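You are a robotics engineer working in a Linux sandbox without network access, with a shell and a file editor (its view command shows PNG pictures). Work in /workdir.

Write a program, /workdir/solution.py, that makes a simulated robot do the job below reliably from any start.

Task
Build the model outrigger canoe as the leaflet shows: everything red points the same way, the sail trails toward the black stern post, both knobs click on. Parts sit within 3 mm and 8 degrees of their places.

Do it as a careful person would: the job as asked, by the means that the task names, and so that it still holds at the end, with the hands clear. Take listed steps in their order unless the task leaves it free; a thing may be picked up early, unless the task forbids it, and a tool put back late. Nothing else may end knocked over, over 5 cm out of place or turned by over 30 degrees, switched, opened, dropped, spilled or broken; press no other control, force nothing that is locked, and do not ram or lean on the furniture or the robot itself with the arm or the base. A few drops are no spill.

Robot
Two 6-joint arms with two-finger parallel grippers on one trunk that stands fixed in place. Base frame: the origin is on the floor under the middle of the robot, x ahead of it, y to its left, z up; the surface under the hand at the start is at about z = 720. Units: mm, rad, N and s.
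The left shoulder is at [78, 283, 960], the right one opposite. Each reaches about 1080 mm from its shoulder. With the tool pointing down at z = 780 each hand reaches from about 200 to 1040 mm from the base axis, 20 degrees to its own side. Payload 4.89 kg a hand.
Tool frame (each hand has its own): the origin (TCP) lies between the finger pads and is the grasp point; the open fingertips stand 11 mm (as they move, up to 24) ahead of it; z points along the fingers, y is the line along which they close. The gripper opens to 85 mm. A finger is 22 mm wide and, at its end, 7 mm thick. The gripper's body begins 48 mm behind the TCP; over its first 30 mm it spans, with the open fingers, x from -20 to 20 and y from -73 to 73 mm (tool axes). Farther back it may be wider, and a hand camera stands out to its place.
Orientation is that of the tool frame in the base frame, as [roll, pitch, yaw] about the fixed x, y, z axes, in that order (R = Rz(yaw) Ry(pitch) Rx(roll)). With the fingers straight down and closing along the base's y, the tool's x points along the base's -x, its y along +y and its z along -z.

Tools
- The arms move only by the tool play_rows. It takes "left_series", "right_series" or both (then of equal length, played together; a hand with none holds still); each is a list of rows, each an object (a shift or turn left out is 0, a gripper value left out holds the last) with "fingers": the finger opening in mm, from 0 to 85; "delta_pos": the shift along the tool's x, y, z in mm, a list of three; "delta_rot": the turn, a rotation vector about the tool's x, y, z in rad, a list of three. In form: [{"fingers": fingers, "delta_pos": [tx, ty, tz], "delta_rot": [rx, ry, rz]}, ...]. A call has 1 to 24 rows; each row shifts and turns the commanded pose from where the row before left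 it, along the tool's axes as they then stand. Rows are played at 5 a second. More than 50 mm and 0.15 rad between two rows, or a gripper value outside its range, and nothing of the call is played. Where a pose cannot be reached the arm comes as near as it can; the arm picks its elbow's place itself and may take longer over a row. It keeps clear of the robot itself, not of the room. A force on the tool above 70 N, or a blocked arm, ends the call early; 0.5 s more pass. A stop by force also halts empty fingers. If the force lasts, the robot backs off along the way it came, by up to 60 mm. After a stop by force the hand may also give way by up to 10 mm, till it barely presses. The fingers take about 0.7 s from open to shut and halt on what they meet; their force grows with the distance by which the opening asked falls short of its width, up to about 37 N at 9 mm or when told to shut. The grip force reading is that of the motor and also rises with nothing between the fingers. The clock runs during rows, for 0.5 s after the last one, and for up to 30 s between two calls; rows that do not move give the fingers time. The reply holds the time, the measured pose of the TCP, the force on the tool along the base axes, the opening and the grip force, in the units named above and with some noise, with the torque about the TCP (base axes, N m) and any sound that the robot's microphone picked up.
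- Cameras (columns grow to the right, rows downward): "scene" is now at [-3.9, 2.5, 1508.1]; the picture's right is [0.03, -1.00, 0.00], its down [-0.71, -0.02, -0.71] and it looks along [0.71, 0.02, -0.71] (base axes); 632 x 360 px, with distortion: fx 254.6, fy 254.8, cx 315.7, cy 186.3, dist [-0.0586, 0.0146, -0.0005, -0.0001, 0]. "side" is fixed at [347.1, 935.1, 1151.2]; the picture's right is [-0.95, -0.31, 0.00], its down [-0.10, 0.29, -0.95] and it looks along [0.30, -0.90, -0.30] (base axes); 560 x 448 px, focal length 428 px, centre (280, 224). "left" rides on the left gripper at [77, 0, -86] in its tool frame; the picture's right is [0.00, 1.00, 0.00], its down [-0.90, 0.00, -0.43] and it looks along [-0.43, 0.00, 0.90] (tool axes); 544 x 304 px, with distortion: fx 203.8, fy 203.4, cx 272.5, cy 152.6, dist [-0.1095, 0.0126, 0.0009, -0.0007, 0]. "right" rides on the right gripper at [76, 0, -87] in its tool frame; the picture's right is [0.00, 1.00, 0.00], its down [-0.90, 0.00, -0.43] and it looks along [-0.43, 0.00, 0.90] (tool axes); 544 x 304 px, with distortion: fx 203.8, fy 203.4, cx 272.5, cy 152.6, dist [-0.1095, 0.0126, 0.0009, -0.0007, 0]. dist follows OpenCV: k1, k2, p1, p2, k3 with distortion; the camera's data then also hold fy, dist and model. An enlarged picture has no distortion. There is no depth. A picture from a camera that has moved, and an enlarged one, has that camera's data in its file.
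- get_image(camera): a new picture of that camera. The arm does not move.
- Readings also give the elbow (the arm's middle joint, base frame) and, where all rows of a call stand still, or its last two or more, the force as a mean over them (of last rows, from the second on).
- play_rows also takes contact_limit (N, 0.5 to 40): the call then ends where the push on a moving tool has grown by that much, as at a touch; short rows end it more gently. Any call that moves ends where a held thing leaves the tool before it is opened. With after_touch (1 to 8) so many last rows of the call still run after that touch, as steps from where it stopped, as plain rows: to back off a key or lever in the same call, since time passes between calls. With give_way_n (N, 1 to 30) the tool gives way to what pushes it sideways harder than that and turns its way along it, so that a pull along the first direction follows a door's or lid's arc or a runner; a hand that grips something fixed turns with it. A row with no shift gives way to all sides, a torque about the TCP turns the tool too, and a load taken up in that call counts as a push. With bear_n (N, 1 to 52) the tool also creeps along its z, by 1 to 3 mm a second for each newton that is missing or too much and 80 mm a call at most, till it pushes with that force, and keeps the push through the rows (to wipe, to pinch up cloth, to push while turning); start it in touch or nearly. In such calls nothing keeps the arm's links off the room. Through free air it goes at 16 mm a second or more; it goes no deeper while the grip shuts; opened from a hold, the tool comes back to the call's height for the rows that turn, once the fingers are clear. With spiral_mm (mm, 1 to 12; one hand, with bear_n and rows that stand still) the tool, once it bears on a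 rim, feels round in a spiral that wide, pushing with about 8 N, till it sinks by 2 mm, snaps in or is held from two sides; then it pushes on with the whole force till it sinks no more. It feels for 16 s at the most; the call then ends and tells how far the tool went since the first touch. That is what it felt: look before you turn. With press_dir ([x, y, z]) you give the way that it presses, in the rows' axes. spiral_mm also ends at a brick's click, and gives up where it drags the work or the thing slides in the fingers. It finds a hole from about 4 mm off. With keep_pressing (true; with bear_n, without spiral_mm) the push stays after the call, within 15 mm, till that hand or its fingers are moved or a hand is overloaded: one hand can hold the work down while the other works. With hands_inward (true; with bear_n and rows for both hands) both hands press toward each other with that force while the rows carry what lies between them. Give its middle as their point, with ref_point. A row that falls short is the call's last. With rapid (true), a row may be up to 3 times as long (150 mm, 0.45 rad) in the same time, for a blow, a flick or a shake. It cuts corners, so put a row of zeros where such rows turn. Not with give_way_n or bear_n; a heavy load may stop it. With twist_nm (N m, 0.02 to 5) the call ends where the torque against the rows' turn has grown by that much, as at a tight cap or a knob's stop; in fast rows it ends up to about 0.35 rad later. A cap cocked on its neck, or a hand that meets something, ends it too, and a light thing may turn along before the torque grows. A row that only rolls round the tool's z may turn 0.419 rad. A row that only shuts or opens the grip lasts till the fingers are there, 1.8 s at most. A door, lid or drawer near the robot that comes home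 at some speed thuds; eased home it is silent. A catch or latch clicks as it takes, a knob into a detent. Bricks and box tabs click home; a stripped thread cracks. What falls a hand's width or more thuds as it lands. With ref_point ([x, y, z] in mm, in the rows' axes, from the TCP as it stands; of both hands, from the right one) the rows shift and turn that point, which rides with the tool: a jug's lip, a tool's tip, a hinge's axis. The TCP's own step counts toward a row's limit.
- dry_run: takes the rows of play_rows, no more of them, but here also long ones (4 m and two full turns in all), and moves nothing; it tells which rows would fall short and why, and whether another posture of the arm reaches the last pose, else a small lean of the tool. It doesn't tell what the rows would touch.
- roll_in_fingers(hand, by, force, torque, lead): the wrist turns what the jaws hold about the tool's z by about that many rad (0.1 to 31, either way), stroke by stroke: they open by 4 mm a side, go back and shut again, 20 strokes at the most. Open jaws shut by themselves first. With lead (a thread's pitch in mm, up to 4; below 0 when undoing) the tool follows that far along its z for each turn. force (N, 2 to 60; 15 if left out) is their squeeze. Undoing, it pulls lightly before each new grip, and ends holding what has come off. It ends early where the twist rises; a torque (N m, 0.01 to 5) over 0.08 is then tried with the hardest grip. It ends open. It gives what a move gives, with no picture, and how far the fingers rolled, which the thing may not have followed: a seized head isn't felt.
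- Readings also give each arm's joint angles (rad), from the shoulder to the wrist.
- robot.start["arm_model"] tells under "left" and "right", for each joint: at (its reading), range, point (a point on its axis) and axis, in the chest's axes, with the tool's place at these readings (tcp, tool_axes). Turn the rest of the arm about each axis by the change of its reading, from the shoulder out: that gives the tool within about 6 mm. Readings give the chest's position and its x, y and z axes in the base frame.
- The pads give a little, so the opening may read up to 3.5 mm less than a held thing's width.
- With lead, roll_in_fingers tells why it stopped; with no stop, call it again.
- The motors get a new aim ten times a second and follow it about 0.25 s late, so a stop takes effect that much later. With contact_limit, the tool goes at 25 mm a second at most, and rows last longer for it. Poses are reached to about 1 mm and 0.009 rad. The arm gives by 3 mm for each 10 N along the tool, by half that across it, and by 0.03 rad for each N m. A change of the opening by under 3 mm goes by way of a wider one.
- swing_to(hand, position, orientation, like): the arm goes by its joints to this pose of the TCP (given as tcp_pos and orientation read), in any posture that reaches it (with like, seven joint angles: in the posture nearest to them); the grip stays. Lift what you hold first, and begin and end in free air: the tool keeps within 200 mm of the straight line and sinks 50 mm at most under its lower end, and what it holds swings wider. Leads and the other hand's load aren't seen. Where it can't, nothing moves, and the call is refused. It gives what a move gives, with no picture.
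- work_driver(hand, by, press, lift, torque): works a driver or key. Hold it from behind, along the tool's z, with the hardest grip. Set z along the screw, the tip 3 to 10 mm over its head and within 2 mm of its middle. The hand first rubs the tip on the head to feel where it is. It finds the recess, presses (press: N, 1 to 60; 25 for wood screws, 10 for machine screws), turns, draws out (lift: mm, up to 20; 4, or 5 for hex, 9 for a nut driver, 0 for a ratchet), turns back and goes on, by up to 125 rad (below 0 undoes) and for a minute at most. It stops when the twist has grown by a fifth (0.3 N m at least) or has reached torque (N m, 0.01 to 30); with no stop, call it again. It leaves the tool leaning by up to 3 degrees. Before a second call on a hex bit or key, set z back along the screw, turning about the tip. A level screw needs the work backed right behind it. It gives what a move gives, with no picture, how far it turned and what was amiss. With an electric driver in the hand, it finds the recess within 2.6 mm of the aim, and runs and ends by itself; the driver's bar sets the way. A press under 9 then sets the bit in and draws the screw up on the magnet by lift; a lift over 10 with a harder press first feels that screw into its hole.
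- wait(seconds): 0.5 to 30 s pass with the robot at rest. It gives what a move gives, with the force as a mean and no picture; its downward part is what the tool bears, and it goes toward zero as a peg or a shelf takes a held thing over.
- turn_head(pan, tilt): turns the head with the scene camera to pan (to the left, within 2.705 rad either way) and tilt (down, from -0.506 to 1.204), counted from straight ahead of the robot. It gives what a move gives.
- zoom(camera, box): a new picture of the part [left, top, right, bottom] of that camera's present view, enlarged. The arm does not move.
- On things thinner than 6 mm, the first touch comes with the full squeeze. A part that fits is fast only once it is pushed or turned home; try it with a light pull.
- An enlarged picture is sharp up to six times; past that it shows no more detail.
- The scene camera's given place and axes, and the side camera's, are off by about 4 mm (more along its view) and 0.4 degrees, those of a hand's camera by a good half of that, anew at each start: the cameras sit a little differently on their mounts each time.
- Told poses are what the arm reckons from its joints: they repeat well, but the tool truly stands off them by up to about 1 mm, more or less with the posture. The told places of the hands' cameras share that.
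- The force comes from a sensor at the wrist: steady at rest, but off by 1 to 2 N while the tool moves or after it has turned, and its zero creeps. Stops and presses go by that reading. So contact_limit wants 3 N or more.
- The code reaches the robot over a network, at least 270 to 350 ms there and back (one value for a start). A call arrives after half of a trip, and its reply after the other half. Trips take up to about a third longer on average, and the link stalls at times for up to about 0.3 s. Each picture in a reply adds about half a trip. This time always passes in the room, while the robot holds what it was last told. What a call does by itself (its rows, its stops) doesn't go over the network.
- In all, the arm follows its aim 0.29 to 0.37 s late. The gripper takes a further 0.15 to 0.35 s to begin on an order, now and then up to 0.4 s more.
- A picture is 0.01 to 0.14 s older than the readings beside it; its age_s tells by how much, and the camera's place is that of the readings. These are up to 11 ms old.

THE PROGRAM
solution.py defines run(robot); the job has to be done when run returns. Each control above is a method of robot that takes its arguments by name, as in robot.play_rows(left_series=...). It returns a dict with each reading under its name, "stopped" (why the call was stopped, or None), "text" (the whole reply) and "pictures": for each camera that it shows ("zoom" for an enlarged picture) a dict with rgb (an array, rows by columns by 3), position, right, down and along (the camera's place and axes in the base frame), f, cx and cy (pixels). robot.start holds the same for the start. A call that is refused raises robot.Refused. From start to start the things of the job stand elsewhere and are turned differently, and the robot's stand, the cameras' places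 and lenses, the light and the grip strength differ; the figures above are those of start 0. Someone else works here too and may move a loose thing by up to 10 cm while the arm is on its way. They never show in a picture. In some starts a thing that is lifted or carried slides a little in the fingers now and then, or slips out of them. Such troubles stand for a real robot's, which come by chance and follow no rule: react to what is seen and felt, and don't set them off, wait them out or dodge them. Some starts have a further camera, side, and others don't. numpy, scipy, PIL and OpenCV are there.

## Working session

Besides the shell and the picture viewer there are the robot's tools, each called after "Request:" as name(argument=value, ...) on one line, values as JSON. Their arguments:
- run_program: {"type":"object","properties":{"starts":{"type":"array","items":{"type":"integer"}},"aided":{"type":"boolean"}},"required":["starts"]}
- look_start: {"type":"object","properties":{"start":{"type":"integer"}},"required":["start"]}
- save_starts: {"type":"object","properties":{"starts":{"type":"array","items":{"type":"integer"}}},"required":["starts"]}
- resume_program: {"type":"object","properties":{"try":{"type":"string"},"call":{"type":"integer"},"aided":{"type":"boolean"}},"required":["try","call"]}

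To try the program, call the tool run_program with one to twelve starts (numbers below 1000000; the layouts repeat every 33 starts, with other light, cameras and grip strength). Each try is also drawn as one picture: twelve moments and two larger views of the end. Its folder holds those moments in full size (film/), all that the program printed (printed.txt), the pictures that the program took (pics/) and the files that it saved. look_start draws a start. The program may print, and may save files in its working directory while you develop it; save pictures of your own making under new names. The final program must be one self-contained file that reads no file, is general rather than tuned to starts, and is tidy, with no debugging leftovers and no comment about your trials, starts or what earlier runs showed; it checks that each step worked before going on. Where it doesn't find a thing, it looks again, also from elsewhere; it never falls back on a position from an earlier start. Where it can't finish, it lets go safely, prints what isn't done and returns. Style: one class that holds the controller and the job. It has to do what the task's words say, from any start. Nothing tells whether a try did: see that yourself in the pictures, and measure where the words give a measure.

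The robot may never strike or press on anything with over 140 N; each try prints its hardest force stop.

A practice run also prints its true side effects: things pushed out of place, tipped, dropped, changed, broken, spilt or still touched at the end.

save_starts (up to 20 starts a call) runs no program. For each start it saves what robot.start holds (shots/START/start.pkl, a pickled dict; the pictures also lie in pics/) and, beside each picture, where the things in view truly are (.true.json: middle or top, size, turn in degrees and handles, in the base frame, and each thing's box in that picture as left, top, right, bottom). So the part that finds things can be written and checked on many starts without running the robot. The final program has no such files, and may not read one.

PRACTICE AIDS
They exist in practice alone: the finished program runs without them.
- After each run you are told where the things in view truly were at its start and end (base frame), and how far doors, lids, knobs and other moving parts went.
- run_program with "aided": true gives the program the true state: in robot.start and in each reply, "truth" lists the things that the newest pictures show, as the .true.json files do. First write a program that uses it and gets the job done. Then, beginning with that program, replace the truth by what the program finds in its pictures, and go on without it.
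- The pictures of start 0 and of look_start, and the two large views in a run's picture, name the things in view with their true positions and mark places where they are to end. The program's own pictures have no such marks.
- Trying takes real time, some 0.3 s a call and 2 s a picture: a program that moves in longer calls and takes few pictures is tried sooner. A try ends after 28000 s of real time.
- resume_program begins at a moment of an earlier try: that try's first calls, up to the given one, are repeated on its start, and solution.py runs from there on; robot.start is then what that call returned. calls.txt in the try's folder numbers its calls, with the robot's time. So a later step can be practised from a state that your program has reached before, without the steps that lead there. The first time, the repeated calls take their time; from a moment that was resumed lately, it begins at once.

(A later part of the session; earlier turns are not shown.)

```bash
cd /workdir && sed -n 1,270p src/30_job.py
```

```text
    # ------------------------------------------------------------ planning

    def place_of(self, number):
        return self.fixtures["hull"] @ frame(STEPS[number][1])

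    def awkwardness(self, hand, part, poses, grips, widths, rise, turn=0):
        """How awkward each grip is on the part at each of these poses, and the tool's pose for it.

        The hand must also be free to come and go along its fingers, and to rise with the part.
        A turn swings it about the vertical through its fingertips.
        """
        same = part.kind.same
        tools = np.array(poses)[:, None, None] @ (same @ grips[:, None] @ frame(Z * 20))
        tools[..., :3] = frame(turn=Z * turn) @ tools[..., :3]
        tools[..., 3] -= 20 * tools[..., 2]
        flat, openings = tools.reshape(-1, 4, 4), np.tile(np.repeat(widths, len(same)), len(poses))
        tilt = np.arccos(np.clip(-flat[:, 2, 2], -1, 1))
        gaps, strain = np.where(tilt < QUARTER + 0.05, ROOMY, -1.0), np.zeros(len(flat))
        bodies = self.bodies(part) + self.keep_out()
        for (back, up), width in product(((0, 0), (BACK_OFF, 0), (0, rise), (BACK_OFF / 2, 0), (0, rise / 2)),
                                         set(widths)):
            live = np.flatnonzero((gaps > 0) & (openings == width))
            joints, good = joints_for(hand, frame(Z * up) @ flat[live] @ frame(-Z * back))
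            gaps[live[~good]], live, joints = -1, live[good], joints[good]
            if len(live):
                margins = np.minimum(joints - JOINT_LOW, JOINT_HIGH - joints)
                strain[live] = np.maximum(strain[live], np.exp(-margins / 0.15).sum(1)
                                          + 0.03 * norm(joints - self.joints(hand), axis=1))
                centres, radii = self.arm_balls(hand, joints, hand_balls(opening_for(width)))
                low = (centres[..., 2] - radii).min(1) < self.table - 0.1
                gaps[live] = gap_to_bodies(centres, radii, bodies, np.where(low, -ROOMY, gaps[live]))
        costs = np.where(gaps > 0, tilt + tilt ** 2 + 3 * strain + 4 * np.exp(-abs(gaps) / 4), np.inf)
        costs = costs.reshape(tools.shape[:3])
        return costs.min(2), np.take_along_axis(tools, costs.argmin(2)[..., None, None, None], 2)[:, :, 0]

    def free_spots(self, without=None):
        """Spots on the table in front of the stand, the roomiest first."""
        spots = apply(self.fixtures["hull"], list(product((0, -80, 80, -160, 160), (-270, -330), [0])))
        room = sum(gap_to_bodies(spots[:, None], [reach], self.bodies(without), np.full(len(spots), 99.0))
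                   for reach in (30, 55, 80))
        return spots[np.argsort(-room, kind="stable")]

    def stages(self, part):
        """Poses in which a part could be set down on a free spot."""
        kind, balls = part.kind, part_balls(part.kind.name)
        poses = np.array([frame(spot, Z * turn) @ rest for spot in self.free_spots(part)[:3:2]
                          for rest in kind.rests for turn in headings(kind, rest, 8)])
        gaps = gap_to_bodies(carried(poses, balls), balls[:, 3] + 20, self.bodies(part), np.ones(len(poses)))
        return poses[gaps >= min(gaps.max(), 0)]

    def placing_costs(self, hand, part, number, poses):
        """How awkward it is to build a part in with each of its grips; a poor hold weighs heavily here."""
        grips, rise = grips_of(part.kind.name), part.kind.depth + HOVER
        costs = self.awkwardness(hand, part, [self.place_of(number)], poses, grips.widths, rise)[0][0]
        return costs + 1.5 * grips.demerits + grips.demerits ** 2

    def best_stage(self, hand, part, number, poses, widths, costs):
        """Where, and with which of these grips, to set a part down so that it can be built in from there."""
        stages, grips = self.stages(part), grips_of(part.kind.name)
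        onward = np.full(len(stages), 3.0 * DETOUR)
        for taker in SIDE:
            put = self.placing_costs(taker, part, number, grips.poses)
            best = np.argsort(put)[:40]
            take = self.awkwardness(taker, part, stages, grips.poses[best], grips.widths[best], LIFT)[0]
            onward = np.minimum(onward, (take + put[best]).min(1))
        total, tools = self.awkwardness(hand, part, stages, poses, widths, LIFT)
        total += costs + onward[:, None]
        stage, index = np.unravel_index(total.argmin(), total.shape)
        return SimpleNamespace(cost=total.min(), index=index, pose=stages[stage], tool=tools[stage, index])

    def best_meeting(self, hand, part, number, poses, widths, costs):
        """Where, and with which of these grips, to offer a part to the other hand, and how that takes it."""
        taker, grips = OTHER[hand], grips_of(part.kind.name)
        put = np.where(grips.plain, 0, 1) + self.placing_costs(taker, part, number, grips.poses)
        takes = np.argsort(put)[:40]
        middle = apply(self.fixtures["hull"], (0, -270, 110 + np.ptp(corners_of(part.kind.shape)[:, 2]) / 2))
        meetings = np.array([frame(middle * (1, 0, 1), X * roll) @ frame(turn=turn) @ frame(-middle_of(part.kind.shape))
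                             for roll in (0, 0.39, 0.79, -0.39) for turn in Rotation.create_group("O").as_rotvec()])
        lone = SimpleNamespace(kind=SimpleNamespace(same=np.eye(4)[None]))
        give, offers = self.awkwardness(hand, lone, meetings, poses, widths, 0)
        take, reaches = self.awkwardness(taker, lone, meetings, grips.poses[takes], grips.widths[takes], 0)
        gaps = np.zeros((len(poses), len(takes)))
        for (i, j), _ in np.ndenumerate(gaps):
            own, other = hand_balls(opening_for(widths[i])), hand_balls(opening_for(grips.widths[takes[j]]))
            gaps[i, j] = gap_to_balls(carried(poses[[i]], own), own[:, 3],
                                      apply(grips.poses[takes[j]], other[:, :3]), other[:, 3])[0]
        wrists = [SIDE[hand] * (tools[..., 1, 3] - TOOL_LENGTH * tools[..., 1, 2]) for tools in (offers, reaches)]
        total = ((give / 2 + costs)[:, :, None] + (take / 2 + put[takes])[:, None] + 12 * np.exp(-abs(gaps) / 8)
                 + np.where((gaps > 5) & (wrists[0][:, :, None] - wrists[1][:, None] > 200), 0, np.inf))
        meeting, index, j = np.unravel_index(total.argmin(), total.shape)
        return SimpleNamespace(cost=total.min(), index=index, tool=offers[meeting, index],
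                               grip=grips.poses[takes[j]], width=grips.widths[takes[j]])

    def takes(self, hand, part, skews):
        """For each grip on a lying part: its awkwardness, the tool's pose, the resulting grip and the span.

        With a skew (turn, lean, nod) the open fingers stand askew to the part, and straighten it as they shut.
        """
        grips, balls, options = grips_of(part.kind.name), part_balls(part.kind.name), []
        for turn, lean, nod in skews:
            spans = grips.widths / np.cos(turn) + 22 * np.tan(abs(turn)) + 8 * abs(lean)
            tips = grips.poses @ [frame(Z * (20 - abs(lean) * (width / 2 + 12) - abs(nod) * 11), Y * nod)
                                  for width in grips.widths]
            poses = tips @ frame(turn=X * lean) @ frame(Z * -20)
            (costs,), (tools,) = self.awkwardness(hand, part, [part.pose], poses, spans, LIFT, turn)
            if lean:
                swung = gap_to_bodies(carried(tools @ inv(poses), balls), balls[:, 3] - 6, self.bodies(part),
                                      np.ones(len(tools)))
                good = (swung > 0) & (spans < 75) & (grips.widths * abs(lean) < 5)
                good &= clears(part.kind.name, inv(part.pose) @ tools, spans)
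                costs += np.where(good, DETOUR + 10 * abs(turn) + 20 * abs(lean), np.inf)
            options.append((costs, tools, tips @ frame(Z * -20), spans))
        best = np.argmin([option[0] for option in options], axis=0)
        return [np.array(column)[best, np.arange(len(best))] for column in zip(*options)]

    def routes(self, part, number):
        """Ways to pick a part up for a step, each with what is to be done with it next.

        Only if no plain way is good is it handed over, set down, or gripped askew.
        """
        grips, routes = grips_of(part.kind.name), []
        changes = ((None, None), (self.hand_over, self.best_meeting), (self.set_down, self.best_stage))
        for askew in (0, 0.5, 1, 1, 1, 1):
            skews = self.random.uniform(-askew, askew, (40 if askew else 1, 3)) * (0.6, 0.27, 0.09)
            takes = {hand: self.takes(hand, part, skews) for hand in SIDE}
            for change, planner in changes:
                for hand, (costs, tools, poses, spans) in takes.items():
                    best = np.argsort(costs + grips.demerits)[:30]
                    if not np.isfinite(costs[best[0]]):
                        continue
                    if change:
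                        plan = planner(hand, part, number, poses[best], grips.widths[best],
                                       (costs + grips.demerits)[best])
                        index, cost = best[plan.index], plan.cost + DETOUR
                    else:
                        total = costs + self.placing_costs(hand, part, number, poses)
                        index, cost = total.argmin(), total.min()
                    if np.isfinite(cost):
                        routes.append(SimpleNamespace(
                            cost=cost, part=part, hand=hand, change=change, tool=tools[index], grip=poses[index],
                            width=grips.widths[index], opening=opening_for(spans[index])))
                if any(route.cost < DETOUR + (15 if change else 4) for route in routes):
                    return routes
            if routes and askew:
                break
        return routes

    # ------------------------------------------------------------ handling

    def candidates(self, name):
        """The parts of a kind that are best seen, as many as are still to be built."""
        wanted = KINDS[name].count - sum(part.kind.name == name for part in self.built.values())
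        return sorted((part for part in self.loose if part.kind.name == name), key=lambda part: -part.belief)[:wanted]

    def find(self, name):
        """Makes sure that a part of this kind is known, looking ever more thoroughly."""
        for look in (self.look_round, lambda: self.search([name])):
            if not any(part.belief > SURE for part in self.candidates(name)):
                look()
        if not self.candidates(name):
            raise RuntimeError(f"no {name} is to be seen")

    def approach(self, number):
        """Brings a hand before a part for this step, and makes sure that it still lies there."""
        name = STEPS[number][0]
        for _ in range(6):
            self.find(name)
            routes = [route for part in self.candidates(name) for route in self.routes(part, number)]
            if not routes:
                self.inspect(apply(self.candidates(name)[0].pose, middle_of(SHAPES[name])), 100)
                raise RuntimeError(f"no grip reaches the {name}")
            route = min(routes, key=lambda route: route.cost + 20 * (route.part.belief <= SURE))
            hand, before = route.hand, route.part.pose
            self.park(OTHER[hand])
            if abs(self.opening(hand) - route.opening) > 1.5:
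                self.set_fingers(hand, route.opening)
            self.travel(hand, route.tool @ frame(-Z * BACK_OFF))
            around = apply(route.tool, [40 * spin[:3, 0] + 20 * Z for spin in spins(8)])
            self.observe(self.look(hand, np.r_[apply(before, corners_of(SHAPES[name])), around]), route.part)
            if any(part is route.part for part in self.loose):
                route.tool = route.part.pose @ inv(before) @ route.tool
                if norm(turn_of(inv(before) @ route.part.pose)) < 0.3 and self.is_clear(route):
                    return route
            elif not any(norm((part.pose - before)[:3, 3]) < 130 for part in self.candidates(name)):
                self.inspect(before[:3, 3], 150)
        raise RuntimeError(f"the {name} does not stay in its place")

    def is_clear(self, route):
        balls = hand_balls(route.opening)
        tools = np.array([route.tool @ frame(-Z * back) for back in (0, BACK_OFF / 2)])
        return gap_to_bodies(carried(tools, balls), balls[:, 3], self.bodies(route.part), np.ones(2)).min() > -1

    def is_firm(self, hold):
        return -4 < self.opening(hold.hand) - hold.width < 2.5

    def holding(self):
        if not self.is_firm(self.held):
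            raise RuntimeError(f"the {self.held.kind.name} has slipped")

    def grasp(self, hand, kind, tool, grip, width):
        """Moves in along the fingers and shuts them; gives the hold if the part is between them."""
        self.glide(hand, tool @ frame(-Z * (BACK_OFF - 8)))
        if not self.feel(hand, tool, 4, 8):
            opening = self.opening(hand)
            self.set_fingers(hand, max(width - SQUEEZE, 0))
            miss = inv(tool) @ self.tool(hand)
            hold = SimpleNamespace(hand=hand, kind=kind, width=width,
                                   grip=grip @ frame(miss[:3, 3] * (1, 0, 1), turn_of(miss) * Y))
            if self.is_firm(hold):
                return hold
            self.set_fingers(hand, min(opening, 85))
        self.glide(hand, tool @ frame(-Z * BACK_OFF), 8)
        raise RuntimeError(f"the fingers did not get hold of the {kind.name}")

    def pick(self, route):
        self.forget(route.part)
        self.held = self.grasp(route.hand, route.part.kind, route.tool, route.grip, route.width)
        if self.feel(route.hand, frame(Z * 22) @ route.tool, 5, 9):
            self.release()
            raise RuntimeError(f"the {route.part.kind.name} does not come free")
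        self.glide(route.hand, frame(Z * LIFT) @ route.tool)
        self.holding()

    def held_pose(self):
        return self.tool(self.held.hand) @ inv(self.held.grip)

    def measure_grip(self, views):
        """Finds how the part sits between the fingers; it takes clear signs to believe in a slide or a spin."""
        held, tool, pose = self.held, self.tool(self.held.hand), self.held_pose()
        pinch = apply(tool, Z * (fingertip(held.width) - 5))
        seen_from = axes_frame(pinch, tool[:3, 1], pinch - views[0].pose[:3, 3])
        upright = frame(pinch - pose[:3, 3]) @ pose
        depth = 1 if len(views) == 1 else 3
        guesses = (((0.9, 0.3, 0.3 * depth, 0.006 * depth, 0.012 * depth, 0.01 * depth), seen_from),
                   ((3.5, 0.5, 1.2 * depth, 0.02, 0.12, 0.06), seen_from),
                   ((0.6, 0.6, 0.6, 0.01, 0.01, 0.15), upright))
        fits = [self.fit(views, held.kind.shape, pose, spread, self.bodies(), pivot) for spread, pivot in guesses]
        found = max(fits, key=lambda found: found.support + 0.14 / depth * (found is fits[0]))
        if found.support > 0.25:
            held.grip = inv(found.pose) @ tool
        return found

    def release(self, next_hold=None):
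        hand, width = self.held.hand, self.held.width
        self.set_fingers(hand, min(max(opening_for(width) - 2, self.opening(hand) + 5), 85))
        self.held = next_hold
        self.glide(hand, self.aim[hand] @ frame(-Z * BACK_OFF), 8)

    def lay_aside(self):
        """Lowers whatever is between the fingers to a free spot, however it hangs, and lets go."""
        hand, tool = self.held.hand, self.tool(self.held.hand)
        lowest = apply(self.held_pose(), corners_of(self.held.kind.shape))[:, 2].min()
        tool = frame(self.free_spots()[0] - (*tool[:2, 3], lowest)) @ tool
        self.travel(hand, frame(Z * 60) @ tool)
        self.feel(hand, frame(Z * -20) @ tool, 2, 4)
        self.release()

    def set_down(self, number):
        """Lays the held part on the table, if possible so that the next grip for its step will be easy."""
        held = self.held
        stage = self.best_stage(held.hand, held, number, held.grip[None], [held.width], 0)
        if not (np.isfinite(stage.cost) and self.is_firm(held)):
            return self.lay_aside()
        self.travel(held.hand, frame(Z * LIFT) @ stage.tool)
        self.holding()
        self.feel(held.hand, frame(Z * -1) @ stage.tool, 2, 4)
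        self.loose.append(SimpleNamespace(kind=held.kind, pose=stage.pose, belief=0.7))
        self.release()
```

```bash
cd /workdir && sed -n 270,520p src/30_job.py
```

```text
    def hand_over(self, number):
        """Passes the held part to the other hand, in a grip that can build it in."""
        held, taker = self.held, OTHER[self.held.hand]
        meeting = self.best_meeting(held.hand, held, number, held.grip[None], [held.width], 0)
        if not np.isfinite(meeting.cost):
            raise RuntimeError(f"the {held.kind.name} cannot be handed over")
        self.travel(held.hand, meeting.tool)
        self.set_fingers(taker, opening_for(meeting.width))
        self.travel(taker, self.held_pose() @ meeting.grip @ frame(-Z * BACK_OFF))
        self.holding()
        corners = apply(self.held_pose(), corners_of(held.kind.shape))
        self.measure_grip([self.look(hand, corners, 1.4) for hand in (taker, held.hand)])
        hold = self.grasp(taker, held.kind, self.held_pose() @ meeting.grip, meeting.grip, meeting.width)
        self.release(hold)
        self.park(held.hand)

    def view_joint(self, hand, number, pose):
        """A view of a step's place and of its part, which is at this pose."""
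        corners, place = corners_of(SHAPES[STEPS[number][0]]), self.place_of(number)
        near = self.tool(hand)[:3, 3]
        points = near + np.clip(np.r_[apply(pose, corners), apply(place, corners)] - near, -95, 95)
        return self.look(hand, np.r_[points, apply(place, [45 * spin[:3, 0] for spin in spins(8)])], 1.2)

    def fit_canoe(self, view, number):
        """Where this view shows the hull and what is built on it to be, leaving out one step's part."""
        hull = self.fixtures["hull"]
        canoe = HULL + [solid(piece.colour, apply(inv(hull) @ part.pose, piece.points))
                        for step, part in self.built.items() if step != number for piece in part.kind.shape]
        part = (SHAPES[STEPS[number][0]], self.held_pose() if self.held else self.built[number].pose)
        stayed, moved = (self.fit([view], canoe, hull, (play, play, 0.5, 1e-4, 1e-4, 0.004 * play), [part],
                                  frame(self.place_of(number)[:3, 3])) for play in (1, 6))
        self.last = moved if moved.support > stayed.support + 0.08 else stayed
        return moved if moved.support > stayed.support + 0.08 else stayed

    def measure_place(self, view, number):
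        """Where this view shows a step's place to be."""
        found = self.fit_canoe(view, number)
        if found.support < 0.3:
            raise RuntimeError("the canoe is not where it was")
        self.move_fixture("hull", axes_frame((*found.pose[:2, 3], self.table), found.pose[:3, 1], Z))
        return found.pose @ frame(STEPS[number][1])

    def measure_joint(self, number):
        """Measures the held part and its place; gives the hand's view and the place.

        The sail's place leans with the mast, and the head's camera adds a view across the hand's.
        """
        views = [self.view_joint(self.held.hand, number, self.held_pose())]
        place = self.measure_place(views[0], number)
        if self.held.kind.name == "sail":
            hull, mast = place @ inv(frame(STEPS[number][1])), self.built[number - 1]
            across = self.look("scene", apply(hull, [(-190, 0, 20), (190, 0, 20), (0, 0, 330)]), 1.0)
            across.pose = hull @ inv(self.fit_canoe(across, number).pose) @ across.pose
            views.append(across)
            foot = hull @ frame(STEPS[number - 1][1])
            leaning = self.fit(views, mast.kind.shape, foot, (0.2, 0.2, 0.1, 0.015, 0.015, 1e-3),
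                               self.bodies(mast) + [(SHAPES["sail"], self.held_pose())], foot)
            self.trace_mast(leaning, foot)
            place = frame(apply(leaning.pose - foot, Z * MAST_LENGTH)) @ place
        self.measure_grip(views)
        return views[0], place

    @staticmethod
    def is_home(view, pose, place):
        """Whether a part is at its place, allowing for how poorly a view tells distance."""
        miss, ray = (pose - place)[:3, 3], unit((place - view.pose)[:3, 3])
        return norm(np.cross(miss, ray)) < 1.9 and abs(miss @ ray) < 5 and norm(turn_of(inv(place) @ pose)) < 0.09

    @staticmethod
    def next_try(home, misses):
        """The sideways shift from home that is likeliest to go in, given where it did not."""
        offsets = np.array(list(product(np.arange(-4.5, 4.6, 0.3), np.arange(-3, 3.1, 0.3))))
        chance = np.exp(-norm(offsets / (0.8, 0.5), axis=1))
        shifts = offsets @ axes_frame((0, 0, 0), home[:3, 1], -Z)[:3, :2].T
        for miss in misses:
            chance[norm((home[:3, 3] + shifts - miss)[:, :2], axis=1) < 1] *= 0.05
        return shifts[((cdist(shifts, shifts) < 0.85) @ chance).argmax()]

    def peck(self, number):
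        """Lowers the held part, lifting and shifting it a little each time that it meets a rim.

        It is pushed only so hard that it does not slide in the fingers.
        """
        held, hand, kind, misses = self.held, self.held.hand, self.held.kind, []
        limit = float(np.clip(0.24 * self.state[hand + "_gripper_force"], 4, 10))
        near_enough = (0, 3) if kind.name == "knob" else np.linspace(-1, 1, 7) * max(kind.depth - 12, 0) / 3
        while len(misses) < 14:
            self.holding()
            view, place = self.measure_joint(number)
            self.trace_peck(place)
            rise = (self.held_pose() - place)[2, 3]
            if misses:
                if self.has_snapped() or any(self.is_home(view, self.held_pose(), frame(Z * proud) @ place)
                                             for proud in near_enough):
                    return
                if kind.name not in ("float", "boom", "seat") and -6 < rise - kind.depth < 10:
                    ray = (self.held_pose() - view.pose)[:3, 3]
                    on_rim = frame(0.7 * ray / ray[2] * (kind.depth - 0.7 - rise)) @ self.held_pose()
                    held.grip = inv(on_rim) @ self.tool(hand)
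                if self.feel(hand, frame(Z * (4 + max(kind.depth - rise, 0))) @ self.aim[hand], 3, 7):
                    self.loose.append(SimpleNamespace(kind=kind, pose=self.held_pose(), belief=0.7))
                    self.release()
                    raise RuntimeError(f"the {kind.name} is jammed")
            home = place @ held.grip
            home = frame(self.next_try(home, misses)) @ home
            self.glide(hand, frame(Z * (kind.depth + 3.5)) @ home, 5)
            if not self.feel(hand, frame(Z * -8) @ home, 0.6 + limit / 10, limit):
                self.glide(hand, frame(Z * (self.tool(hand) - home)[2, 3]) @ home)
            misses.append(self.tool(hand)[:3, 3])
        raise RuntimeError(f"the {kind.name} does not go home")

    def has_snapped(self):
        return self.heard.rfind("snap") > self.heard.rfind("pop")

    def click_on(self, hand, number):
        """Presses on a knob with the lowest point of the shut fingers until it snaps."""
        tool, top = self.aim[hand], apply(self.place_of(number), Z * 17)
        tip = (-np.clip(30 * tool[2, 0], -8, 8), 0, fingertip(0))
        press = frame(top - apply(tool, tip)) @ tool
        self.set_fingers(hand, 0)
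        for force in (18, 30):
            if not self.has_snapped():
                self.glide(hand, frame(Z * 7) @ press)
                self.feel(hand, frame(Z * -0.7 * force) @ press, 2, force)
        self.glide(hand, frame(Z * 10) @ press)
        self.glide(hand, tool)
        self.set_fingers(hand, 27)
        if not self.has_snapped():
            raise RuntimeError("the knob does not click on")

    def insert(self, number):
        held, hand, kind = self.held, self.held.hand, self.held.kind
        costs, tools = self.awkwardness(hand, held, [self.place_of(number)], held.grip[None], [held.width],
                                        kind.depth + HOVER)
        turn = inv(self.place_of(number)) @ tools[0, 0] @ inv(held.grip)
        if not np.isfinite(costs[0, 0]):
            raise RuntimeError(f"the {kind.name} cannot be put in with this grip")
        self.travel(hand, frame(Z * (kind.depth + HOVER)) @ tools[0, 0])
        self.holding()
        self.feel(hand, frame(Z * (kind.depth + 10)) @ tools[0, 0], 5, 8)
        held.grip = grip = turn @ held.grip
        self.heard = ""
        self.peck(number)
        self.built[number] = SimpleNamespace(
            kind=kind, pose=self.place_of(number) @ (SAG if kind.name == "sail" else np.eye(4)), belief=0.7)
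        self.release()
        if kind.name == "knob" and not self.has_snapped():
            self.click_on(hand, number)
        felt_home = norm((held.grip - grip)[:3, 3]) < 3
        self.verify(number, self.view_joint(hand, number, self.built[number].pose), 1 if felt_home else 2)

    def is_built(self, view, number):
        """Whether this view shows the step's part in its place."""
        part, place = self.built[number], self.measure_place(view, number)
        place = place @ inv(self.place_of(number)) @ part.pose
        found = self.check(view, part.kind.shape, place, (1, 1, 1, 0.02, 0.02, 0.03), self.bodies(part), place)
        self.trace_verify(view, number, found, place)
        return found.belief > 0.3 and found.seen > 0.5 and self.is_home(view, found.pose, place)

    def verify(self, number, view, needed):
        """Checks that so many of up to three views show a part in its place; if not, it counts as loose again."""
        part, views = self.built[number], [view]
        corners = apply(part.pose, corners_of(part.kind.shape))
        while (needed := needed - self.is_built(views[-1], number)) and len(views) < 3:
            hand = self.peer(apply(part.pose, middle_of(part.kind.shape)), 130 + 0.7 * np.ptp(corners, axis=0).max(),
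                             part, views)
            views.append(self.look(hand, np.r_[corners + 35, corners - 35], 1.0))
        if needed:
            del self.built[number]
            found = self.fit(views, part.kind.shape, part.pose, (4, 4, 6, 0.07, 0.07, 0.15), self.bodies(), part.pose)
            if found.support > 0.45:
                self.loose.append(SimpleNamespace(kind=part.kind, pose=found.pose, belief=0.7))
            raise RuntimeError(f"the {part.kind.name} is not in its place")

    # ------------------------------------------------------------ the job

    def prepare(self):
        self.look_round()
        for hand in SIDE:
            self.calibrate(hand)
        self.park("left")
        self.measure_table("right")
        self.measure_hull()
        self.search(self.missing())

    def build(self, number):
        for _ in range(4):
            if not self.held:
                route = self.approach(number)
                self.pick(route)
                if route.change:
                    route.change(number)
            if self.held:
                return self.insert(number)
        raise RuntimeError(f"no grip on the {STEPS[number][0]} will do")

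    def recover(self, number):
        """Frees the hands after a step went wrong, and looks where things have got to."""
        if number in self.built:
            self.loose.append(self.built.pop(number))
        if self.held:
            hand = self.held.hand
            if self.opening(hand) < max(self.held.width - SQUEEZE, 0) + 1.5:
                self.held = None
            self.park(OTHER[hand])
            self.feel(hand, frame(Z * 40) @ self.aim[hand], 5, 9)
        self.look_round()
        if self.held:
            self.set_down(number)

    def succeeds(self, action, *arguments):
        """Tries something, and reports a mishap instead of passing it on."""
        try:
            action(*arguments)
        except (RuntimeError, self.robot.Refused) as trouble:
            print(trouble)
            self.trace_trouble(trouble)
            return False
        return True

    def complete(self, number):
        """Does one step of the leaflet, starting afresh after a mishap; tells whether it got done."""
        for _ in range(TRIES):
            if self.succeeds(self.build, number):
                return True
            self.succeeds(self.recover, number)
        return False

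    def let_go(self):
        """Lowers what is held straight down until it rests on something, and opens the fingers."""
        hand = self.held.hand
        self.feel(hand, frame(Z * (self.table - self.aim[hand][2, 3])) @ self.aim[hand], 3, 4)
        self.release()

    def work(self):
        ready = any(self.succeeds(self.prepare) for _ in range(3))
        done = ready and all(map(self.complete, range(len(STEPS))))
        for action in (self.lay_aside, self.let_go):
            if self.held:
                self.succeeds(action)
        for hand in 2 * list(SIDE):
            self.succeeds(self.park, hand)
        left = ", ".join(name for number, (name, _) in enumerate(STEPS) if number not in self.built)
        print("the canoe is built" if done else f"not built in: {left}")


def run(robot):
    CanoeBuilder(robot).work()
```

```bash
cd /workdir && cat dev/dbg.py dev/t_job.py dev/t_drop.py; cat dev/exam.py dev/clue.py dev/drops.py dev/off.py dev/ed.py; ls . runs 2>/dev/null
```

```text
# ================= debugging aids (development builds only)
import pickle, time, os, traceback
cv2.setNumThreads(1)
np.set_printoptions(suppress=True, precision=1, linewidth=200)
NAMES = {'outrigger float': 'float', 'boom knob': 'knob', 'canoe seat': 'seat', 'canoe hull': 'hull', 'parts block': 'block', 'plug rack': 'rack'}
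LOG = None
def log(*a):
    global LOG
    LOG = LOG or open('log.txt', 'w')
    print(*a, file=LOG, flush=True)

class Proxy:
    def __init__(s, robot):
        s.r, s.start, s.Refused, s.n = robot, robot.start, robot.Refused, 0
        s.truth = robot.start.get('truth') or []; s.truth0 = s.truth; s.t = 0; s.pic = None
    def __getattr__(s, name):
        def call(**kw):
            if s.t > 1300: raise KeyboardInterrupt
            r = getattr(s.r, name)(**kw); s.n += 1
            s.t = r.get('time_s', s.t)
            if r.get('pictures'):
                s.pic = list(r['pictures'].values())[0]
                s.truth = r.get('truth') or []
            if r.get('stopped') and 'as much as was asked' not in r['stopped']: log(f'  [{s.n}] stopped:', r['stopped'])
            for k in r:
                if 'sound' in k or 'heard' in k or 'went' in k or 'microphone' in k: log(f'  [{s.n}]', k, r[k])
            if 'reach' in r.get('text', ''): log(f'  [{s.n}] TEXT', r['text'][:300])
            with open('texts.txt', 'a') as f: print(f'--- {s.n} {name}', {k: v for k, v in kw.items() if 'series' not in k}, '\n' + r.get('text', ''), file=f)
            return r
        return call

class Debug(CanoeBuilder):
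    def __init__(self, robot):
        super().__init__(Proxy(robot)); os.makedirs('v', exist_ok=True)
    def world(self):
        pack = lambda p: p and {k: (v.name if k == 'kind' else v) for k, v in vars(p).items()}
        return dict(state={k: v for k, v in self.state.items() if k != 'pictures'}, aim=dict(self.aim), mount=dict(self.mount), trim=self.trim, table=self.table,
                    fixtures=dict(self.fixtures), loose=[pack(p) for p in self.loose], built={k: pack(p) for k, p in self.built.items()}, held=pack(self.held),
                    lenses={c: {k: (v if k != 'rgb' else v.shape) for k, v in l.items()} for c, l in self.lenses.items()})
    def look(self, camera, *a):
        view = super().look(camera, *a)
        view.n = self.robot.n
        pic = {k: v for k, v in self.robot.pic.items() if k != 'rgb'}
        pickle.dump(dict(camera=camera, pic=pic, pose=view.pose, world=self.world(), truth=self.robot.truth, truth0=self.robot.truth0,
                         stack=[f.name for f in traceback.extract_stack()[-6:-1]]), open(f'v/{view.n:03d}.pkl', 'wb'))
        return view
    def error(self, name, shape, pose, truth):
        c = apply(pose, middle_of(shape))
        d = [c - t['centre'] for t in truth if NAMES.get(t['name'], t['name']) == name]
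        return min(d, key=norm) if d else None
    def report(self, tag, truth=None):
        truth = truth or self.robot.truth0
        log(f'[{self.robot.n}] t={self.robot.t:.0f} cpu={time.process_time():.0f}', tag, 'missing', self.missing())
        for name, pose in self.fixtures.items():
            log('   ', name, pose[:3, 3], np.degrees(turn_of(pose)), 'err', self.error(name, FIXTURES[name], pose, truth))
        for p in self.loose:
            log('   ', p.kind.name, apply(p.pose, middle_of(p.kind.shape)), 'up', p.pose[2, :3], 'b %.2f' % p.belief, 'err', self.error(p.kind.name, p.kind.shape, p.pose, truth))
    def at(self): return f'[{self.robot.n} t={self.robot.t:.0f} c={time.process_time():.0f}]'
    def diff(self, a, b, ref=None):
        "b relative to a: shift and turn in the hull's axes (or ref's)"
        R = (self.fixtures['hull'] if ref is None else ref)[:3, :3]
        return ('%s %s°' % ((np.round(R.T @ (b[:3, 3] - a[:3, 3]), 1) + 0).tolist(), (np.round(np.degrees(R.T @ turn_of(b @ inv(a))), 1) + 0).tolist())).replace(', ', ',')
    def force(self, hand): return np.round(self.fixtures['hull'][:3, :3].T @ self.state[hand + '_contact_force'], 1).tolist()
    def pick(self, route):
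        p = route.part
        log(self.at(), 'PICK', p.kind.name, route.hand, 'cost %.1f' % route.cost, route.change and route.change.__name__, 'w', route.width, 'tilt %.0f' % np.degrees(np.arccos(min(1, -route.tool[2, 2]))),
            'at', apply(p.pose, middle_of(p.kind.shape)), 'b %.2f' % p.belief, 'err', self.error(p.kind.name, p.kind.shape, p.pose, self.robot.truth))
        super().pick(route)
    def grasp(self, hand, kind, tool, grip, width):
        h = super().grasp(hand, kind, tool, grip, width)
        log(self.at(), '  grasped', hand, 'w', self.opening(hand), 'miss', self.diff(tool, self.tool(hand)), 'F', self.force(hand))
        return h
    def measure_grip(self, view):
        a = self.held_pose(); f = super().measure_grip(view); k = self.held.kind
        log(self.at(), ' hand', self.diff(a, self.held_pose(), self.tool(self.held.hand)), 's%.2f' % f.support, 'w', self.opening(self.held.hand), 'err0', self.error(k.name, k.shape, a, self.robot.truth), 'err', self.error(k.name, k.shape, self.held_pose(), self.robot.truth), self.tt(k.name, a), self.note)
        self.note = ''
        return f
    def tt(self, name, pose):
        T = [t for t in self.robot.truth if NAMES.get(t['name'], t['name']) == name]
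        t = min(T, key=lambda t: norm(pose[:3, 3] - t['centre']), default=None)
        return t and 'yaw %d tilt %d' % (t['yaw'], t['tilt'])
    note = ''
    def measure_place(self, view, number):
        a = self.place_of(number); p = super().measure_place(view, number)
        self.note = '| hull %s s%.2f' % (self.diff(a, p).split(' ')[0], self.last.support)
        return p
    def trace_peck(self, place): log('      off', self.diff(place, self.held_pose()), 'F', self.force(self.held.hand))
    def trace_verify(self, view, number, f, place):
        p = self.built[number]
        log(self.at(), '  VERIFY', self.is_home(view, f.pose, place), self.diff(place, f.pose), 'b %.2f seen %.2f' % (f.belief, f.seen), 'goal-truth', self.error(p.kind.name, p.kind.shape, p.pose, self.robot.truth), self.tt(p.kind.name, p.pose), self.note)
    def trace_trouble(self, t): log(self.at(), 'TROUBLE', t, [f.name for f in traceback.extract_tb(t.__traceback__)][1:])
    def inspect(self, point, *a):
        super().inspect(point, *a); log(self.at(), 'inspected', np.round(point), 'missing', self.missing())
    def checkpoint(self, n):
        pickle.dump(self.world(), open(f'v/step{n}.w', 'wb')); log(self.at(), 'STEP', n, STEPS[n][0])
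    def resume(self, path):
        w = pickle.load(open(path, 'rb'))
        unpack = lambda p: p and SimpleNamespace(**{k: (KINDS[v] if k == 'kind' else v) for k, v in p.items()})
        for k in ('aim', 'mount', 'trim', 'table', 'fixtures'): setattr(self, k, w[k])
        self.loose = [unpack(p) for p in w['loose']]; self.built = {k: unpack(p) for k, p in w['built'].items()}; self.held = unpack(w['held'])
        self.lenses = {c: {k: (np.zeros(v, np.uint8) if k == 'rgb' else v) for k, v in l.items()} for c, l in w['lenses'].items()}
        self.state = w['state']
    def trace_fixture(self, name, fits): log('    fixture', name, ['%.2f' % f.support for f in fits])
    def trace_mast(self, f, foot): log('      mast', self.diff(foot @ frame(Z * 105), f.pose @ frame(Z * 105)), 's%.2f' % f.support, 'err', self.error('mast', SHAPES['mast'], f.pose, self.robot.truth), 'across s%.2f' % self.last.support)
TRIES = 4
class Job(Debug):
    def prepare(self):
        super().prepare(); self.report('prepared'); log('table', self.table)
    def complete(self, n):
        self.checkpoint(n); return super().complete(n)
    def look_round(self):
        super().look_round()
        if self.built: self.report('looked round', self.robot.truth)
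    def click_on(self, *a):
        log(self.at(), 'CLICK_ON'); super().click_on(*a)
    def lay_aside(self):
        log(self.at(), 'LAY_ASIDE'); super().lay_aside()
def run(robot):
    try: Job(robot).work()
    except KeyboardInterrupt: print('TIME CAP')
    except Exception:
        log(traceback.format_exc()); print('CRASHED')
class Job(Debug):
    "lets every part fall on its way, and photographs where it lands"
    armed = False
    def play(self, hand, rows, **options):
        if self.armed and self.held and hand == self.held.hand and any(f.name == 'travel' for f in traceback.extract_stack()):
            self.armed = False
            k = min(int(self.dice.uniform(0.15, 0.85) * len(rows)), 20)
            rows = rows[:k + 3]; rows[k]['fingers'] = min(self.held.width + 20, 85)
            super().play(hand, rows); self.aim[hand] = self.tool(hand)
            self.fell = apply(self.held_pose(), middle_of(self.held.kind.shape)); self.held = None
            log(self.at(), 'DROPPED', self.fell)
            raise RuntimeError('dropped')
        return super().play(hand, rows, **options)
    def drop(self, number):
        route = self.approach(number); self.pick(route); self.armed = True
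        (route.change or self.insert)(number)
    def photograph(self, name):
        T = [t for t in self.seen if NAMES.get(t['name'], t['name']) == name]
        point = min([np.array(t['centre']) for t in T] or [self.fell], key=lambda c: norm((c - self.fell)[:2]))
        if norm((point - self.fell)[:2]) > 200: point = self.fell
        point, views = np.r_[point[:2] + self.dice.normal(size=2) * 20, self.table + 25], []
        for _ in range(3):
            hand = self.peer(point, 240, None, views)
            views.append(self.look(hand, [point + 130 * spin[:3, 0] for spin in spins(12)], 1.0))
        log(self.at(), 'PHOTOS', repr((name, [v.n for v in views], point.round().tolist(), self.fell.round().tolist())))
    seen = []
    def observe(self, *a):
        self.seen = self.seen + list(self.robot.truth); super().observe(*a)
    def work(self):
        self.dice = np.random.default_rng(int(abs(self.tool('left')[0, 3]) * 1000))
        self.prepare(); self.report('prepared')
        for number in (9, 10, 11, 0, 1, 3, 5, 7, 8, 2, 4, 6):
            self.checkpoint(number); self.fell = None
            self.succeeds(self.drop, number); self.armed = False; self.seen = []
            self.succeeds(self.recover, number); self.report('looked round', self.seen)
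            if self.fell is not None: self.succeeds(self.photograph, STEPS[number][0])
def run(robot):
    import builtins; say = print
    globals()['print'] = lambda *a, **k: say(*a, **k) if 'file' in k else None
    try: Job(robot).work()
    except KeyboardInterrupt: say('TIME CAP')
    except Exception:
        log(traceback.format_exc()); say('CRASHED')
__name__='x'
exec(open('/workdir/dev/drops.py').read())
S=samples(); half=int(sys.argv[1]); ims={}
for i in (list(map(int,sys.argv[2:])) or range(len(S)))[half::2]:
    s=S[i]; V=[load(s.run,n)[1] for n in s.ns]; b=load(s.run,s.ns[0])[0]; kind=KINDS[s.name]; sh=kind.shape; t0=time.time()
    b.loose=[p for p in b.loose if p.belief>.55 and not (norm(apply(p.pose,middle_of(p.kind.shape))-s.centre)<(60 if p.kind is kind else 12))]
    err=lambda P: norm(apply(P,middle_of(sh))-s.centre)
    G=b.guess_poses(V,kind,s.point,130); t1=time.time(); F=[]
    for k in range(0,len(G),12):
        done=[]
        for m,P in G[k:k+12]:
            C=apply(P,corners_of(sh))
            if len(done)<4 and all(cdist(C,D).min(1).max()>4 for D in done):
                done.append(C); f=b.fit(V,sh,P,(3,3,4,.08,.08,.08),b.bodies()); f=b.fit(V,sh,f.pose,(1.5,1.5,2,.05,.05,.05),b.bodies())
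                ch=[b.check(v,sh,f.pose,(1,1,.1,1e-3,1e-3,1e-3),b.bodies()) for v in V]; seen=sum(c.seen for c in ch)
                F.append((sum(c.belief*c.seen for c in ch)/max(seen,1.2),f.support,m,f.pose,err(P),seen))
    F.sort(key=lambda f:-f[0]-.3*f[2]); f=F[0]; tilt=np.degrees(np.arccos(f[3][2,2]))
    print(i,s.name[:5],'err %.1f'%err(f[3]),'tilt %d/%d'%(tilt,s.truth['tilt']),'b%.2f s%.2f m%.2f'%f[:3],'seen %.1f'%f[5],'| best guess %.0f'%min(err(g[1]) for g in G),'wrong b%.2f'%max([g[0] for g in F if err(g[3])>8],default=0),'%.0f+%.0fs'%(t1-t0,time.time()-t1),flush=True)
    ims[i]=label(crop(b,V[0],s.centre,np.ptp(corners_of(sh),axis=0).max()*.55+15,150,[(sh,f[3])]),'%d e%.0f b%.2f'%(i,err(f[3]),f[0]))
pickle.dump(ims,open(f'/tmp/ims{half}','wb'))
__name__='x'
exec(open('/workdir/dev/drops.py').read())
S=samples(); ims=[]
for i in map(int,sys.argv[1:]):
    s=S[i]; V=[load(s.run,n)[1] for n in s.ns]; b=load(s.run,s.ns[0])[0]; kind=KINDS[s.name]
    b.loose=[p for p in b.loose if p.belief>.55 and not (norm(apply(p.pose,middle_of(p.kind.shape))-s.centre)<(60 if p.kind is kind else 12))]
    c=np.bincount(marks_of(s.name)[1]).argmax()
    for v in V[:2]:
        ims.append(label(cv2.resize((v.level[:,:,::-1]*255).astype(np.uint8),(380,212)),str(i)))
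        g=b.colour_clues(v)[1][...,c-1]; ims.append(cv2.resize(np.dstack([((g+1)*127).astype(np.uint8)]*3),(380,212)))
mont(ims,'/tmp/m.png',4)
"the dropped-part samples"
_d=__name__
exec(open('/workdir/dev/off.py').read())
def samples():
    out=[]
    for r in sorted(glob.glob('/workdir/runs/015*')):
        for l in open(r+'/log.txt'):
            if 'PHOTOS' in l:
                name,ns,point,fell=eval(l.split('PHOTOS ')[1]); T=[]
                for n in ns: T+=[t for t in pickle.load(open(f'{r}/v/{n:03d}.pkl','rb'))['truth'] if NAMES.get(t['name'],t['name'])==name]
                t=min(T,key=lambda t:norm(np.array(t['centre'])-point),default=None)
                if t and norm((np.array(t['centre'])-point)[:2])<110: out.append(SimpleNamespace(run=os.path.basename(r),name=name,ns=ns,point=np.array(point),fell=np.array(fell),truth=t,centre=np.array(t['centre'])))
    return sorted(out,key=lambda s:list(KINDS).index(s.name))
def crop(b,v,c,rad,size=150,items=()):
    px=b.project(v,c); r=rad*v.f/norm(c-v.pose[:3,3]); k=size/2/r
    im=cv2.warpAffine((v.level[:,:,::-1]**.7*255).astype(np.uint8),np.array([[k,0,size/2-k*px[0]],[0,k,size/2-k*px[1]]]),(size,size),flags=cv2.INTER_CUBIC)
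    for sh,P in items:
        for p in np.rint((b.outline(v,sh,P,[])[1]-px)*k+size/2).astype(int):
            if (p>=0).all() and (p<size).all(): im[p[1],p[0]]=(0,255,0)
    return im
def label(im,text):
    for c,t in (((0,0,0),3),((0,255,255),1)): cv2.putText(im,text,(2,11),0,.38,c,t)
    return im
if _d=='__main__':
    ims=[]
    for i,s in enumerate(samples()):
        b,v,d=load(s.run,s.ns[0]); sh=SHAPES[s.name]
        E=[(norm(apply(p.pose,middle_of(sh))-s.centre),p.belief,p.pose) for p in b.loose if p.kind.name==s.name]; e=min(E,key=lambda e:e[0],default=(999,0,0))
        ims.append(label(crop(b,v,s.centre,np.ptp(corners_of(sh),axis=0).max()*.55+15,150,[(sh,e[2])] if e[0]<60 else []),'%d t%d %s'%(i,s.truth['tilt'],'e%.0f b%.2f'%e[:2] if e[0]<60 else '--')))
    mont(ims,'/tmp/m.png',10); print(len(ims),sorted(int(norm((s.fell-s.centre)[:2])) for s in samples()))
"offline helpers: load the fragments as class Builder"
import glob,pickle,sys,time,os
sys.path.insert(0,'/workdir/dev')
from mont import mont
_src=''.join(open(f).read() for f in sorted(glob.glob('/workdir/src/*.py')))
if 'class CanoeBuilder' not in _src: _src=open('/workdir/src/00_head.py').read()+'class CanoeBuilder:\n'+''.join(open(f).read() for f in sorted(glob.glob('/workdir/src/2*.py')))
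open('/tmp/_all.py','w').write(_src); exec(compile(_src,'/tmp/_all.py','exec'))
np.set_printoptions(suppress=True,precision=2,linewidth=200)
def bare():
    b=CanoeBuilder.__new__(CanoeBuilder); b.random=np.random.default_rng(0); return b
def told(p): return axes_frame(p['position'],np.array(p['down']),np.array(p['along']))
NAMES={'outrigger float':'float','boom knob':'knob','canoe seat':'seat'}
def true_pose(t):
    n=NAMES.get(t['name'],t['name']); sh={'canoe hull':HULL,'parts block':BLOCK,'leaflet':LEAFLET,'plug rack':RACK}.get(n) or SHAPES.get(n)
    if sh is None: return n,None,[]
    R=frame(t['centre'],Z*np.radians(t['yaw'])); m=frame(-middle_of(sh))
    if t['tilt']>60: return n,sh,[R@frame(turn=a*np.pi/2)@m for a in (X,-X,Y)]
    return n,sh,[R@frame(turn=Y*np.radians(t['tilt'])*(-1 if n=='sail' else 1))@m]
def draw(b,view,items,scale=2,crop=True,size=None,text=None):
    im=cv2.resize((view.level[:,:,::-1]**.8*255).astype(np.uint8),None,fx=scale,fy=scale,interpolation=cv2.INTER_CUBIC); A=[]
    for k,(sh,T) in enumerate(items):
        px=b.outline(view,sh,T,items[:k]+items[k+1:])[1]; px=np.rint((px+.5)*scale-.5).astype(int); A.append(px)
        im[px[:,1],px[:,0]]=(0,255,0) if k==0 else (255,128,0)
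    if crop and len(A[0]):
        lo=np.maximum(A[0].min(0)-25,0); hi=A[0].max(0)+25; im=im[lo[1]:hi[1],lo[0]:hi[0]].copy()
    if size:
        k=min(size[0]/im.shape[1],size[1]/im.shape[0])
        if abs(k-1)>.15 and scale==2: return draw(b,view,items,min(2*k,6)*1.001,crop,size,text)
        im=im[:size[1],:size[0]].copy()
    if text: cv2.putText(im,text,(2,12),0,.42,(0,0,0),3); cv2.putText(im,text,(2,12),0,.42,(0,255,255),1)
    return im

def unpack(p):
    if p is None: return None
    return SimpleNamespace(**{k:(KINDS[v] if k=='kind' else v) for k,v in p.items()})
def restore(w):
    b=bare()
    for k in ('state','aim','mount','trim','table','fixtures'): setattr(b,k,w[k])
    b.loose=[unpack(p) for p in w['loose']]; b.built={k:unpack(p) for k,p in w['built'].items()}; b.held=unpack(w['held'])
    b.lenses={c:{k:(np.zeros(v,np.uint8) if k=='rgb' else v) for k,v in l.items()} for c,l in w['lenses'].items()}
    for k,v in w.get('extra',{}).items(): setattr(b,k,v)
    return b
def load(run,n):
    "-> builder (as before that view was used), view, record"
    run=run if '/' in run else glob.glob(f'/workdir/runs/{run}')[0]
    d=pickle.load(open(f'{run}/v/{n:03d}.pkl','rb')); b=restore(d['world'])
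    L=sorted(int(os.path.basename(f)[:-4]) for f in glob.glob(run+'/v/*.pkl'))
    pic=dict(d['pic'],rgb=cv2.imread(sorted(glob.glob(run+'/pics/*_zoom.png'),key=lambda f:int(os.path.basename(f).split('_')[0]))[-len(L):][L.index(n)])[:,:,::-1].copy())
    v=b.make_view(pic,d['pose'],[])
    for hand in SIDE:
        if hand==d['camera'] or (b.held and b.held.hand==hand): v.blinds.append((finger_shape(b.opening(hand)),b.tool(hand)))
    return b,v,d
def views(run):
    run=glob.glob(f'/workdir/runs/{run}')[0]
    return [int(os.path.basename(f)[:-4]) for f in sorted(glob.glob(run+'/v/*.pkl'))]
def show(b,v,scale=1.5,text=None):
    im=cv2.resize((v.level[:,:,::-1]**.8*255).astype(np.uint8),None,fx=scale,fy=scale,interpolation=cv2.INTER_CUBIC)
    for p in [*b.loose,*b.built.values()]:
        px=b.outline(v,p.kind.shape,p.pose,[])[1]; px=np.rint((px+.5)*scale-.5).astype(int)
        if len(px):
            im[px[:,1],px[:,0]]=(0,255,0)
            if p in [q for q in b.loose if q is p]:
                for c,t in (((0,0,0),3),((0,255,255),1)): cv2.putText(im,'%s %.2f'%(p.kind.name[:5],p.belief),tuple(int(a) for a in px.min(0)-(5,3)),0,.36,c,t)
    for n,T in b.fixtures.items():
        px=b.outline(v,FIXTURES[n],T,[])[1]; px=np.rint((px+.5)*scale-.5).astype(int); im[px[:,1],px[:,0]]=(255,128,0)
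    if text:
        for c,t in (((0,0,0),3),((255,255,255),1)): cv2.putText(im,text,(2,12),0,.42,c,t)
    return im
_load=load
def load(run,n):
    "old runs: rebuild the rigid camera mount"
    b,v,d=_load(run,n)
    if isinstance(b.trim,dict):
        for m in views(run)[7:9]:
            if m<n:
                c,w,e=_load(run,m); h=e['camera']; b.mount=dict(b.mount); b.mount[h]=inv(c.tool(h))@c.told_pose(e['pic'])@b.trim[h]
        if d['camera'] in SIDE: v.pose=b.tool(d['camera'])@b.mount[d['camera']]
        b.trim=b.trim['scene']
        for k,p in b.built.items(): p.pose=b.place_of(k)
    return b,v,d
def dd(a,b_,R=None):
    R=(a if R is None else R)[:3,:3]
    return '%s %s°'%(np.round(R.T@(b_[:3,3]-a[:3,3]),1).tolist(),np.round(np.degrees(R.T@turn_of(b_@inv(a))),1).tolist())
def at_truth(kind,pose,d):
    c=apply(pose,middle_of(kind.shape))
    e=min([np.array(t['centre'])-c for t in d['truth'] if NAMES.get(t['name'],t['name'])==kind.name],key=norm)
    return frame(e)@pose
def rectify(b,v,P,xs,zs,y=0,k=6,gain=1,gamma=.5,shape=None,step=10):
    "picture laid on the plane y of pose P; x right, z up"
    gx,gz=np.meshgrid(np.arange(xs[0]*k,xs[1]*k)/k,np.arange(zs[1]*k,zs[0]*k,-1)/k)
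    px=b.project(v,apply(P,np.stack([gx,0*gx+y,gz],2))).astype(np.float32)
    im=(np.clip(cv2.remap(v.level,px,None,cv2.INTER_CUBIC)*gain,0,1)[:,:,::-1]**gamma*255).astype(np.uint8).copy()
    for x in range(int(np.ceil(xs[0]/step))*step,xs[1],step):
        im[::4,(x-xs[0])*k]=(0,255,255); cv2.putText(im,str(x),((x-xs[0])*k+1,10),0,.33,(0,255,255),1)
    for z in range(int(np.floor(zs[0]/step))*step+step,zs[1],step):
        im[(zs[1]-z)*k,::4]=(0,255,255); cv2.putText(im,str(z),(0,(zs[1]-z)*k-1),0,.33,(0,255,255),1)
    if shape:
        q=b.outline(v,shape,P,[])[1]; eye=apply(inv(P),v.pose[:3,3]); r=b.rays(v,q)@P[:3,:3]; p=eye+r*((y-eye[1])/r[:,1:2])
        for a in p: cv2.circle(im,(int((a[0]-xs[0])*k),int((zs[1]-a[2])*k)),0,(0,0,255))
    return im
import re,glob
def _which(test):
    fs=[f for f in sorted(glob.glob('/workdir/src/*.py')) if test(open(f).read())]; assert len(fs)==1,fs; return fs[0]
def sub(a,b,f=None):
    f=f or _which(lambda s:a in s); s=open(f).read(); assert s.count(a)==1,(f,a,s.count(a)); open(f,'w').write(s.replace(a,b))
def method(name,new,f=None):
    pat=r'^    def %s\(.*?(?=^    (?:def |@|# ---)|^\ndef |\Z)'%name
    f=f or _which(lambda s:re.search(pat,s,re.S|re.M)); s=open(f).read(); m=re.search(pat,s,re.S|re.M)
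    new=new.strip('\n')
    open(f,'w').write(s[:m.start()]+(new+('\n\n' if m.end()<len(s) else '\n') if new else '')+s[m.end():])
.:
data
dev
pics
runs
shots
solution.py
src
start0

runs:
001_start0
003_start0
004_start0
005_start0
006_start17
007_start1
007_start10
007_start12
007_start14
007_start19
007_start9
008_start0
008_start1
008_start14
008_start3
009_start10
009_start6
010_start6
011_start1
011_start6
012_start0
012_start10
012_start14
012_start3
013_start12
013_start15
013_start19
013_start2
013_start33
013_start4
013_start41
013_start44
013_start49
013_start5
013_start7
013_start9
014_start12
014_start13
014_start15
014_start17
014_start18
014_start19
014_start2
014_start33
014_start4
014_start41
014_start44
014_start49
015_start37
015_start66
015_start67
015_start69
015_start71
015_start72
015_start75
015_start76
```

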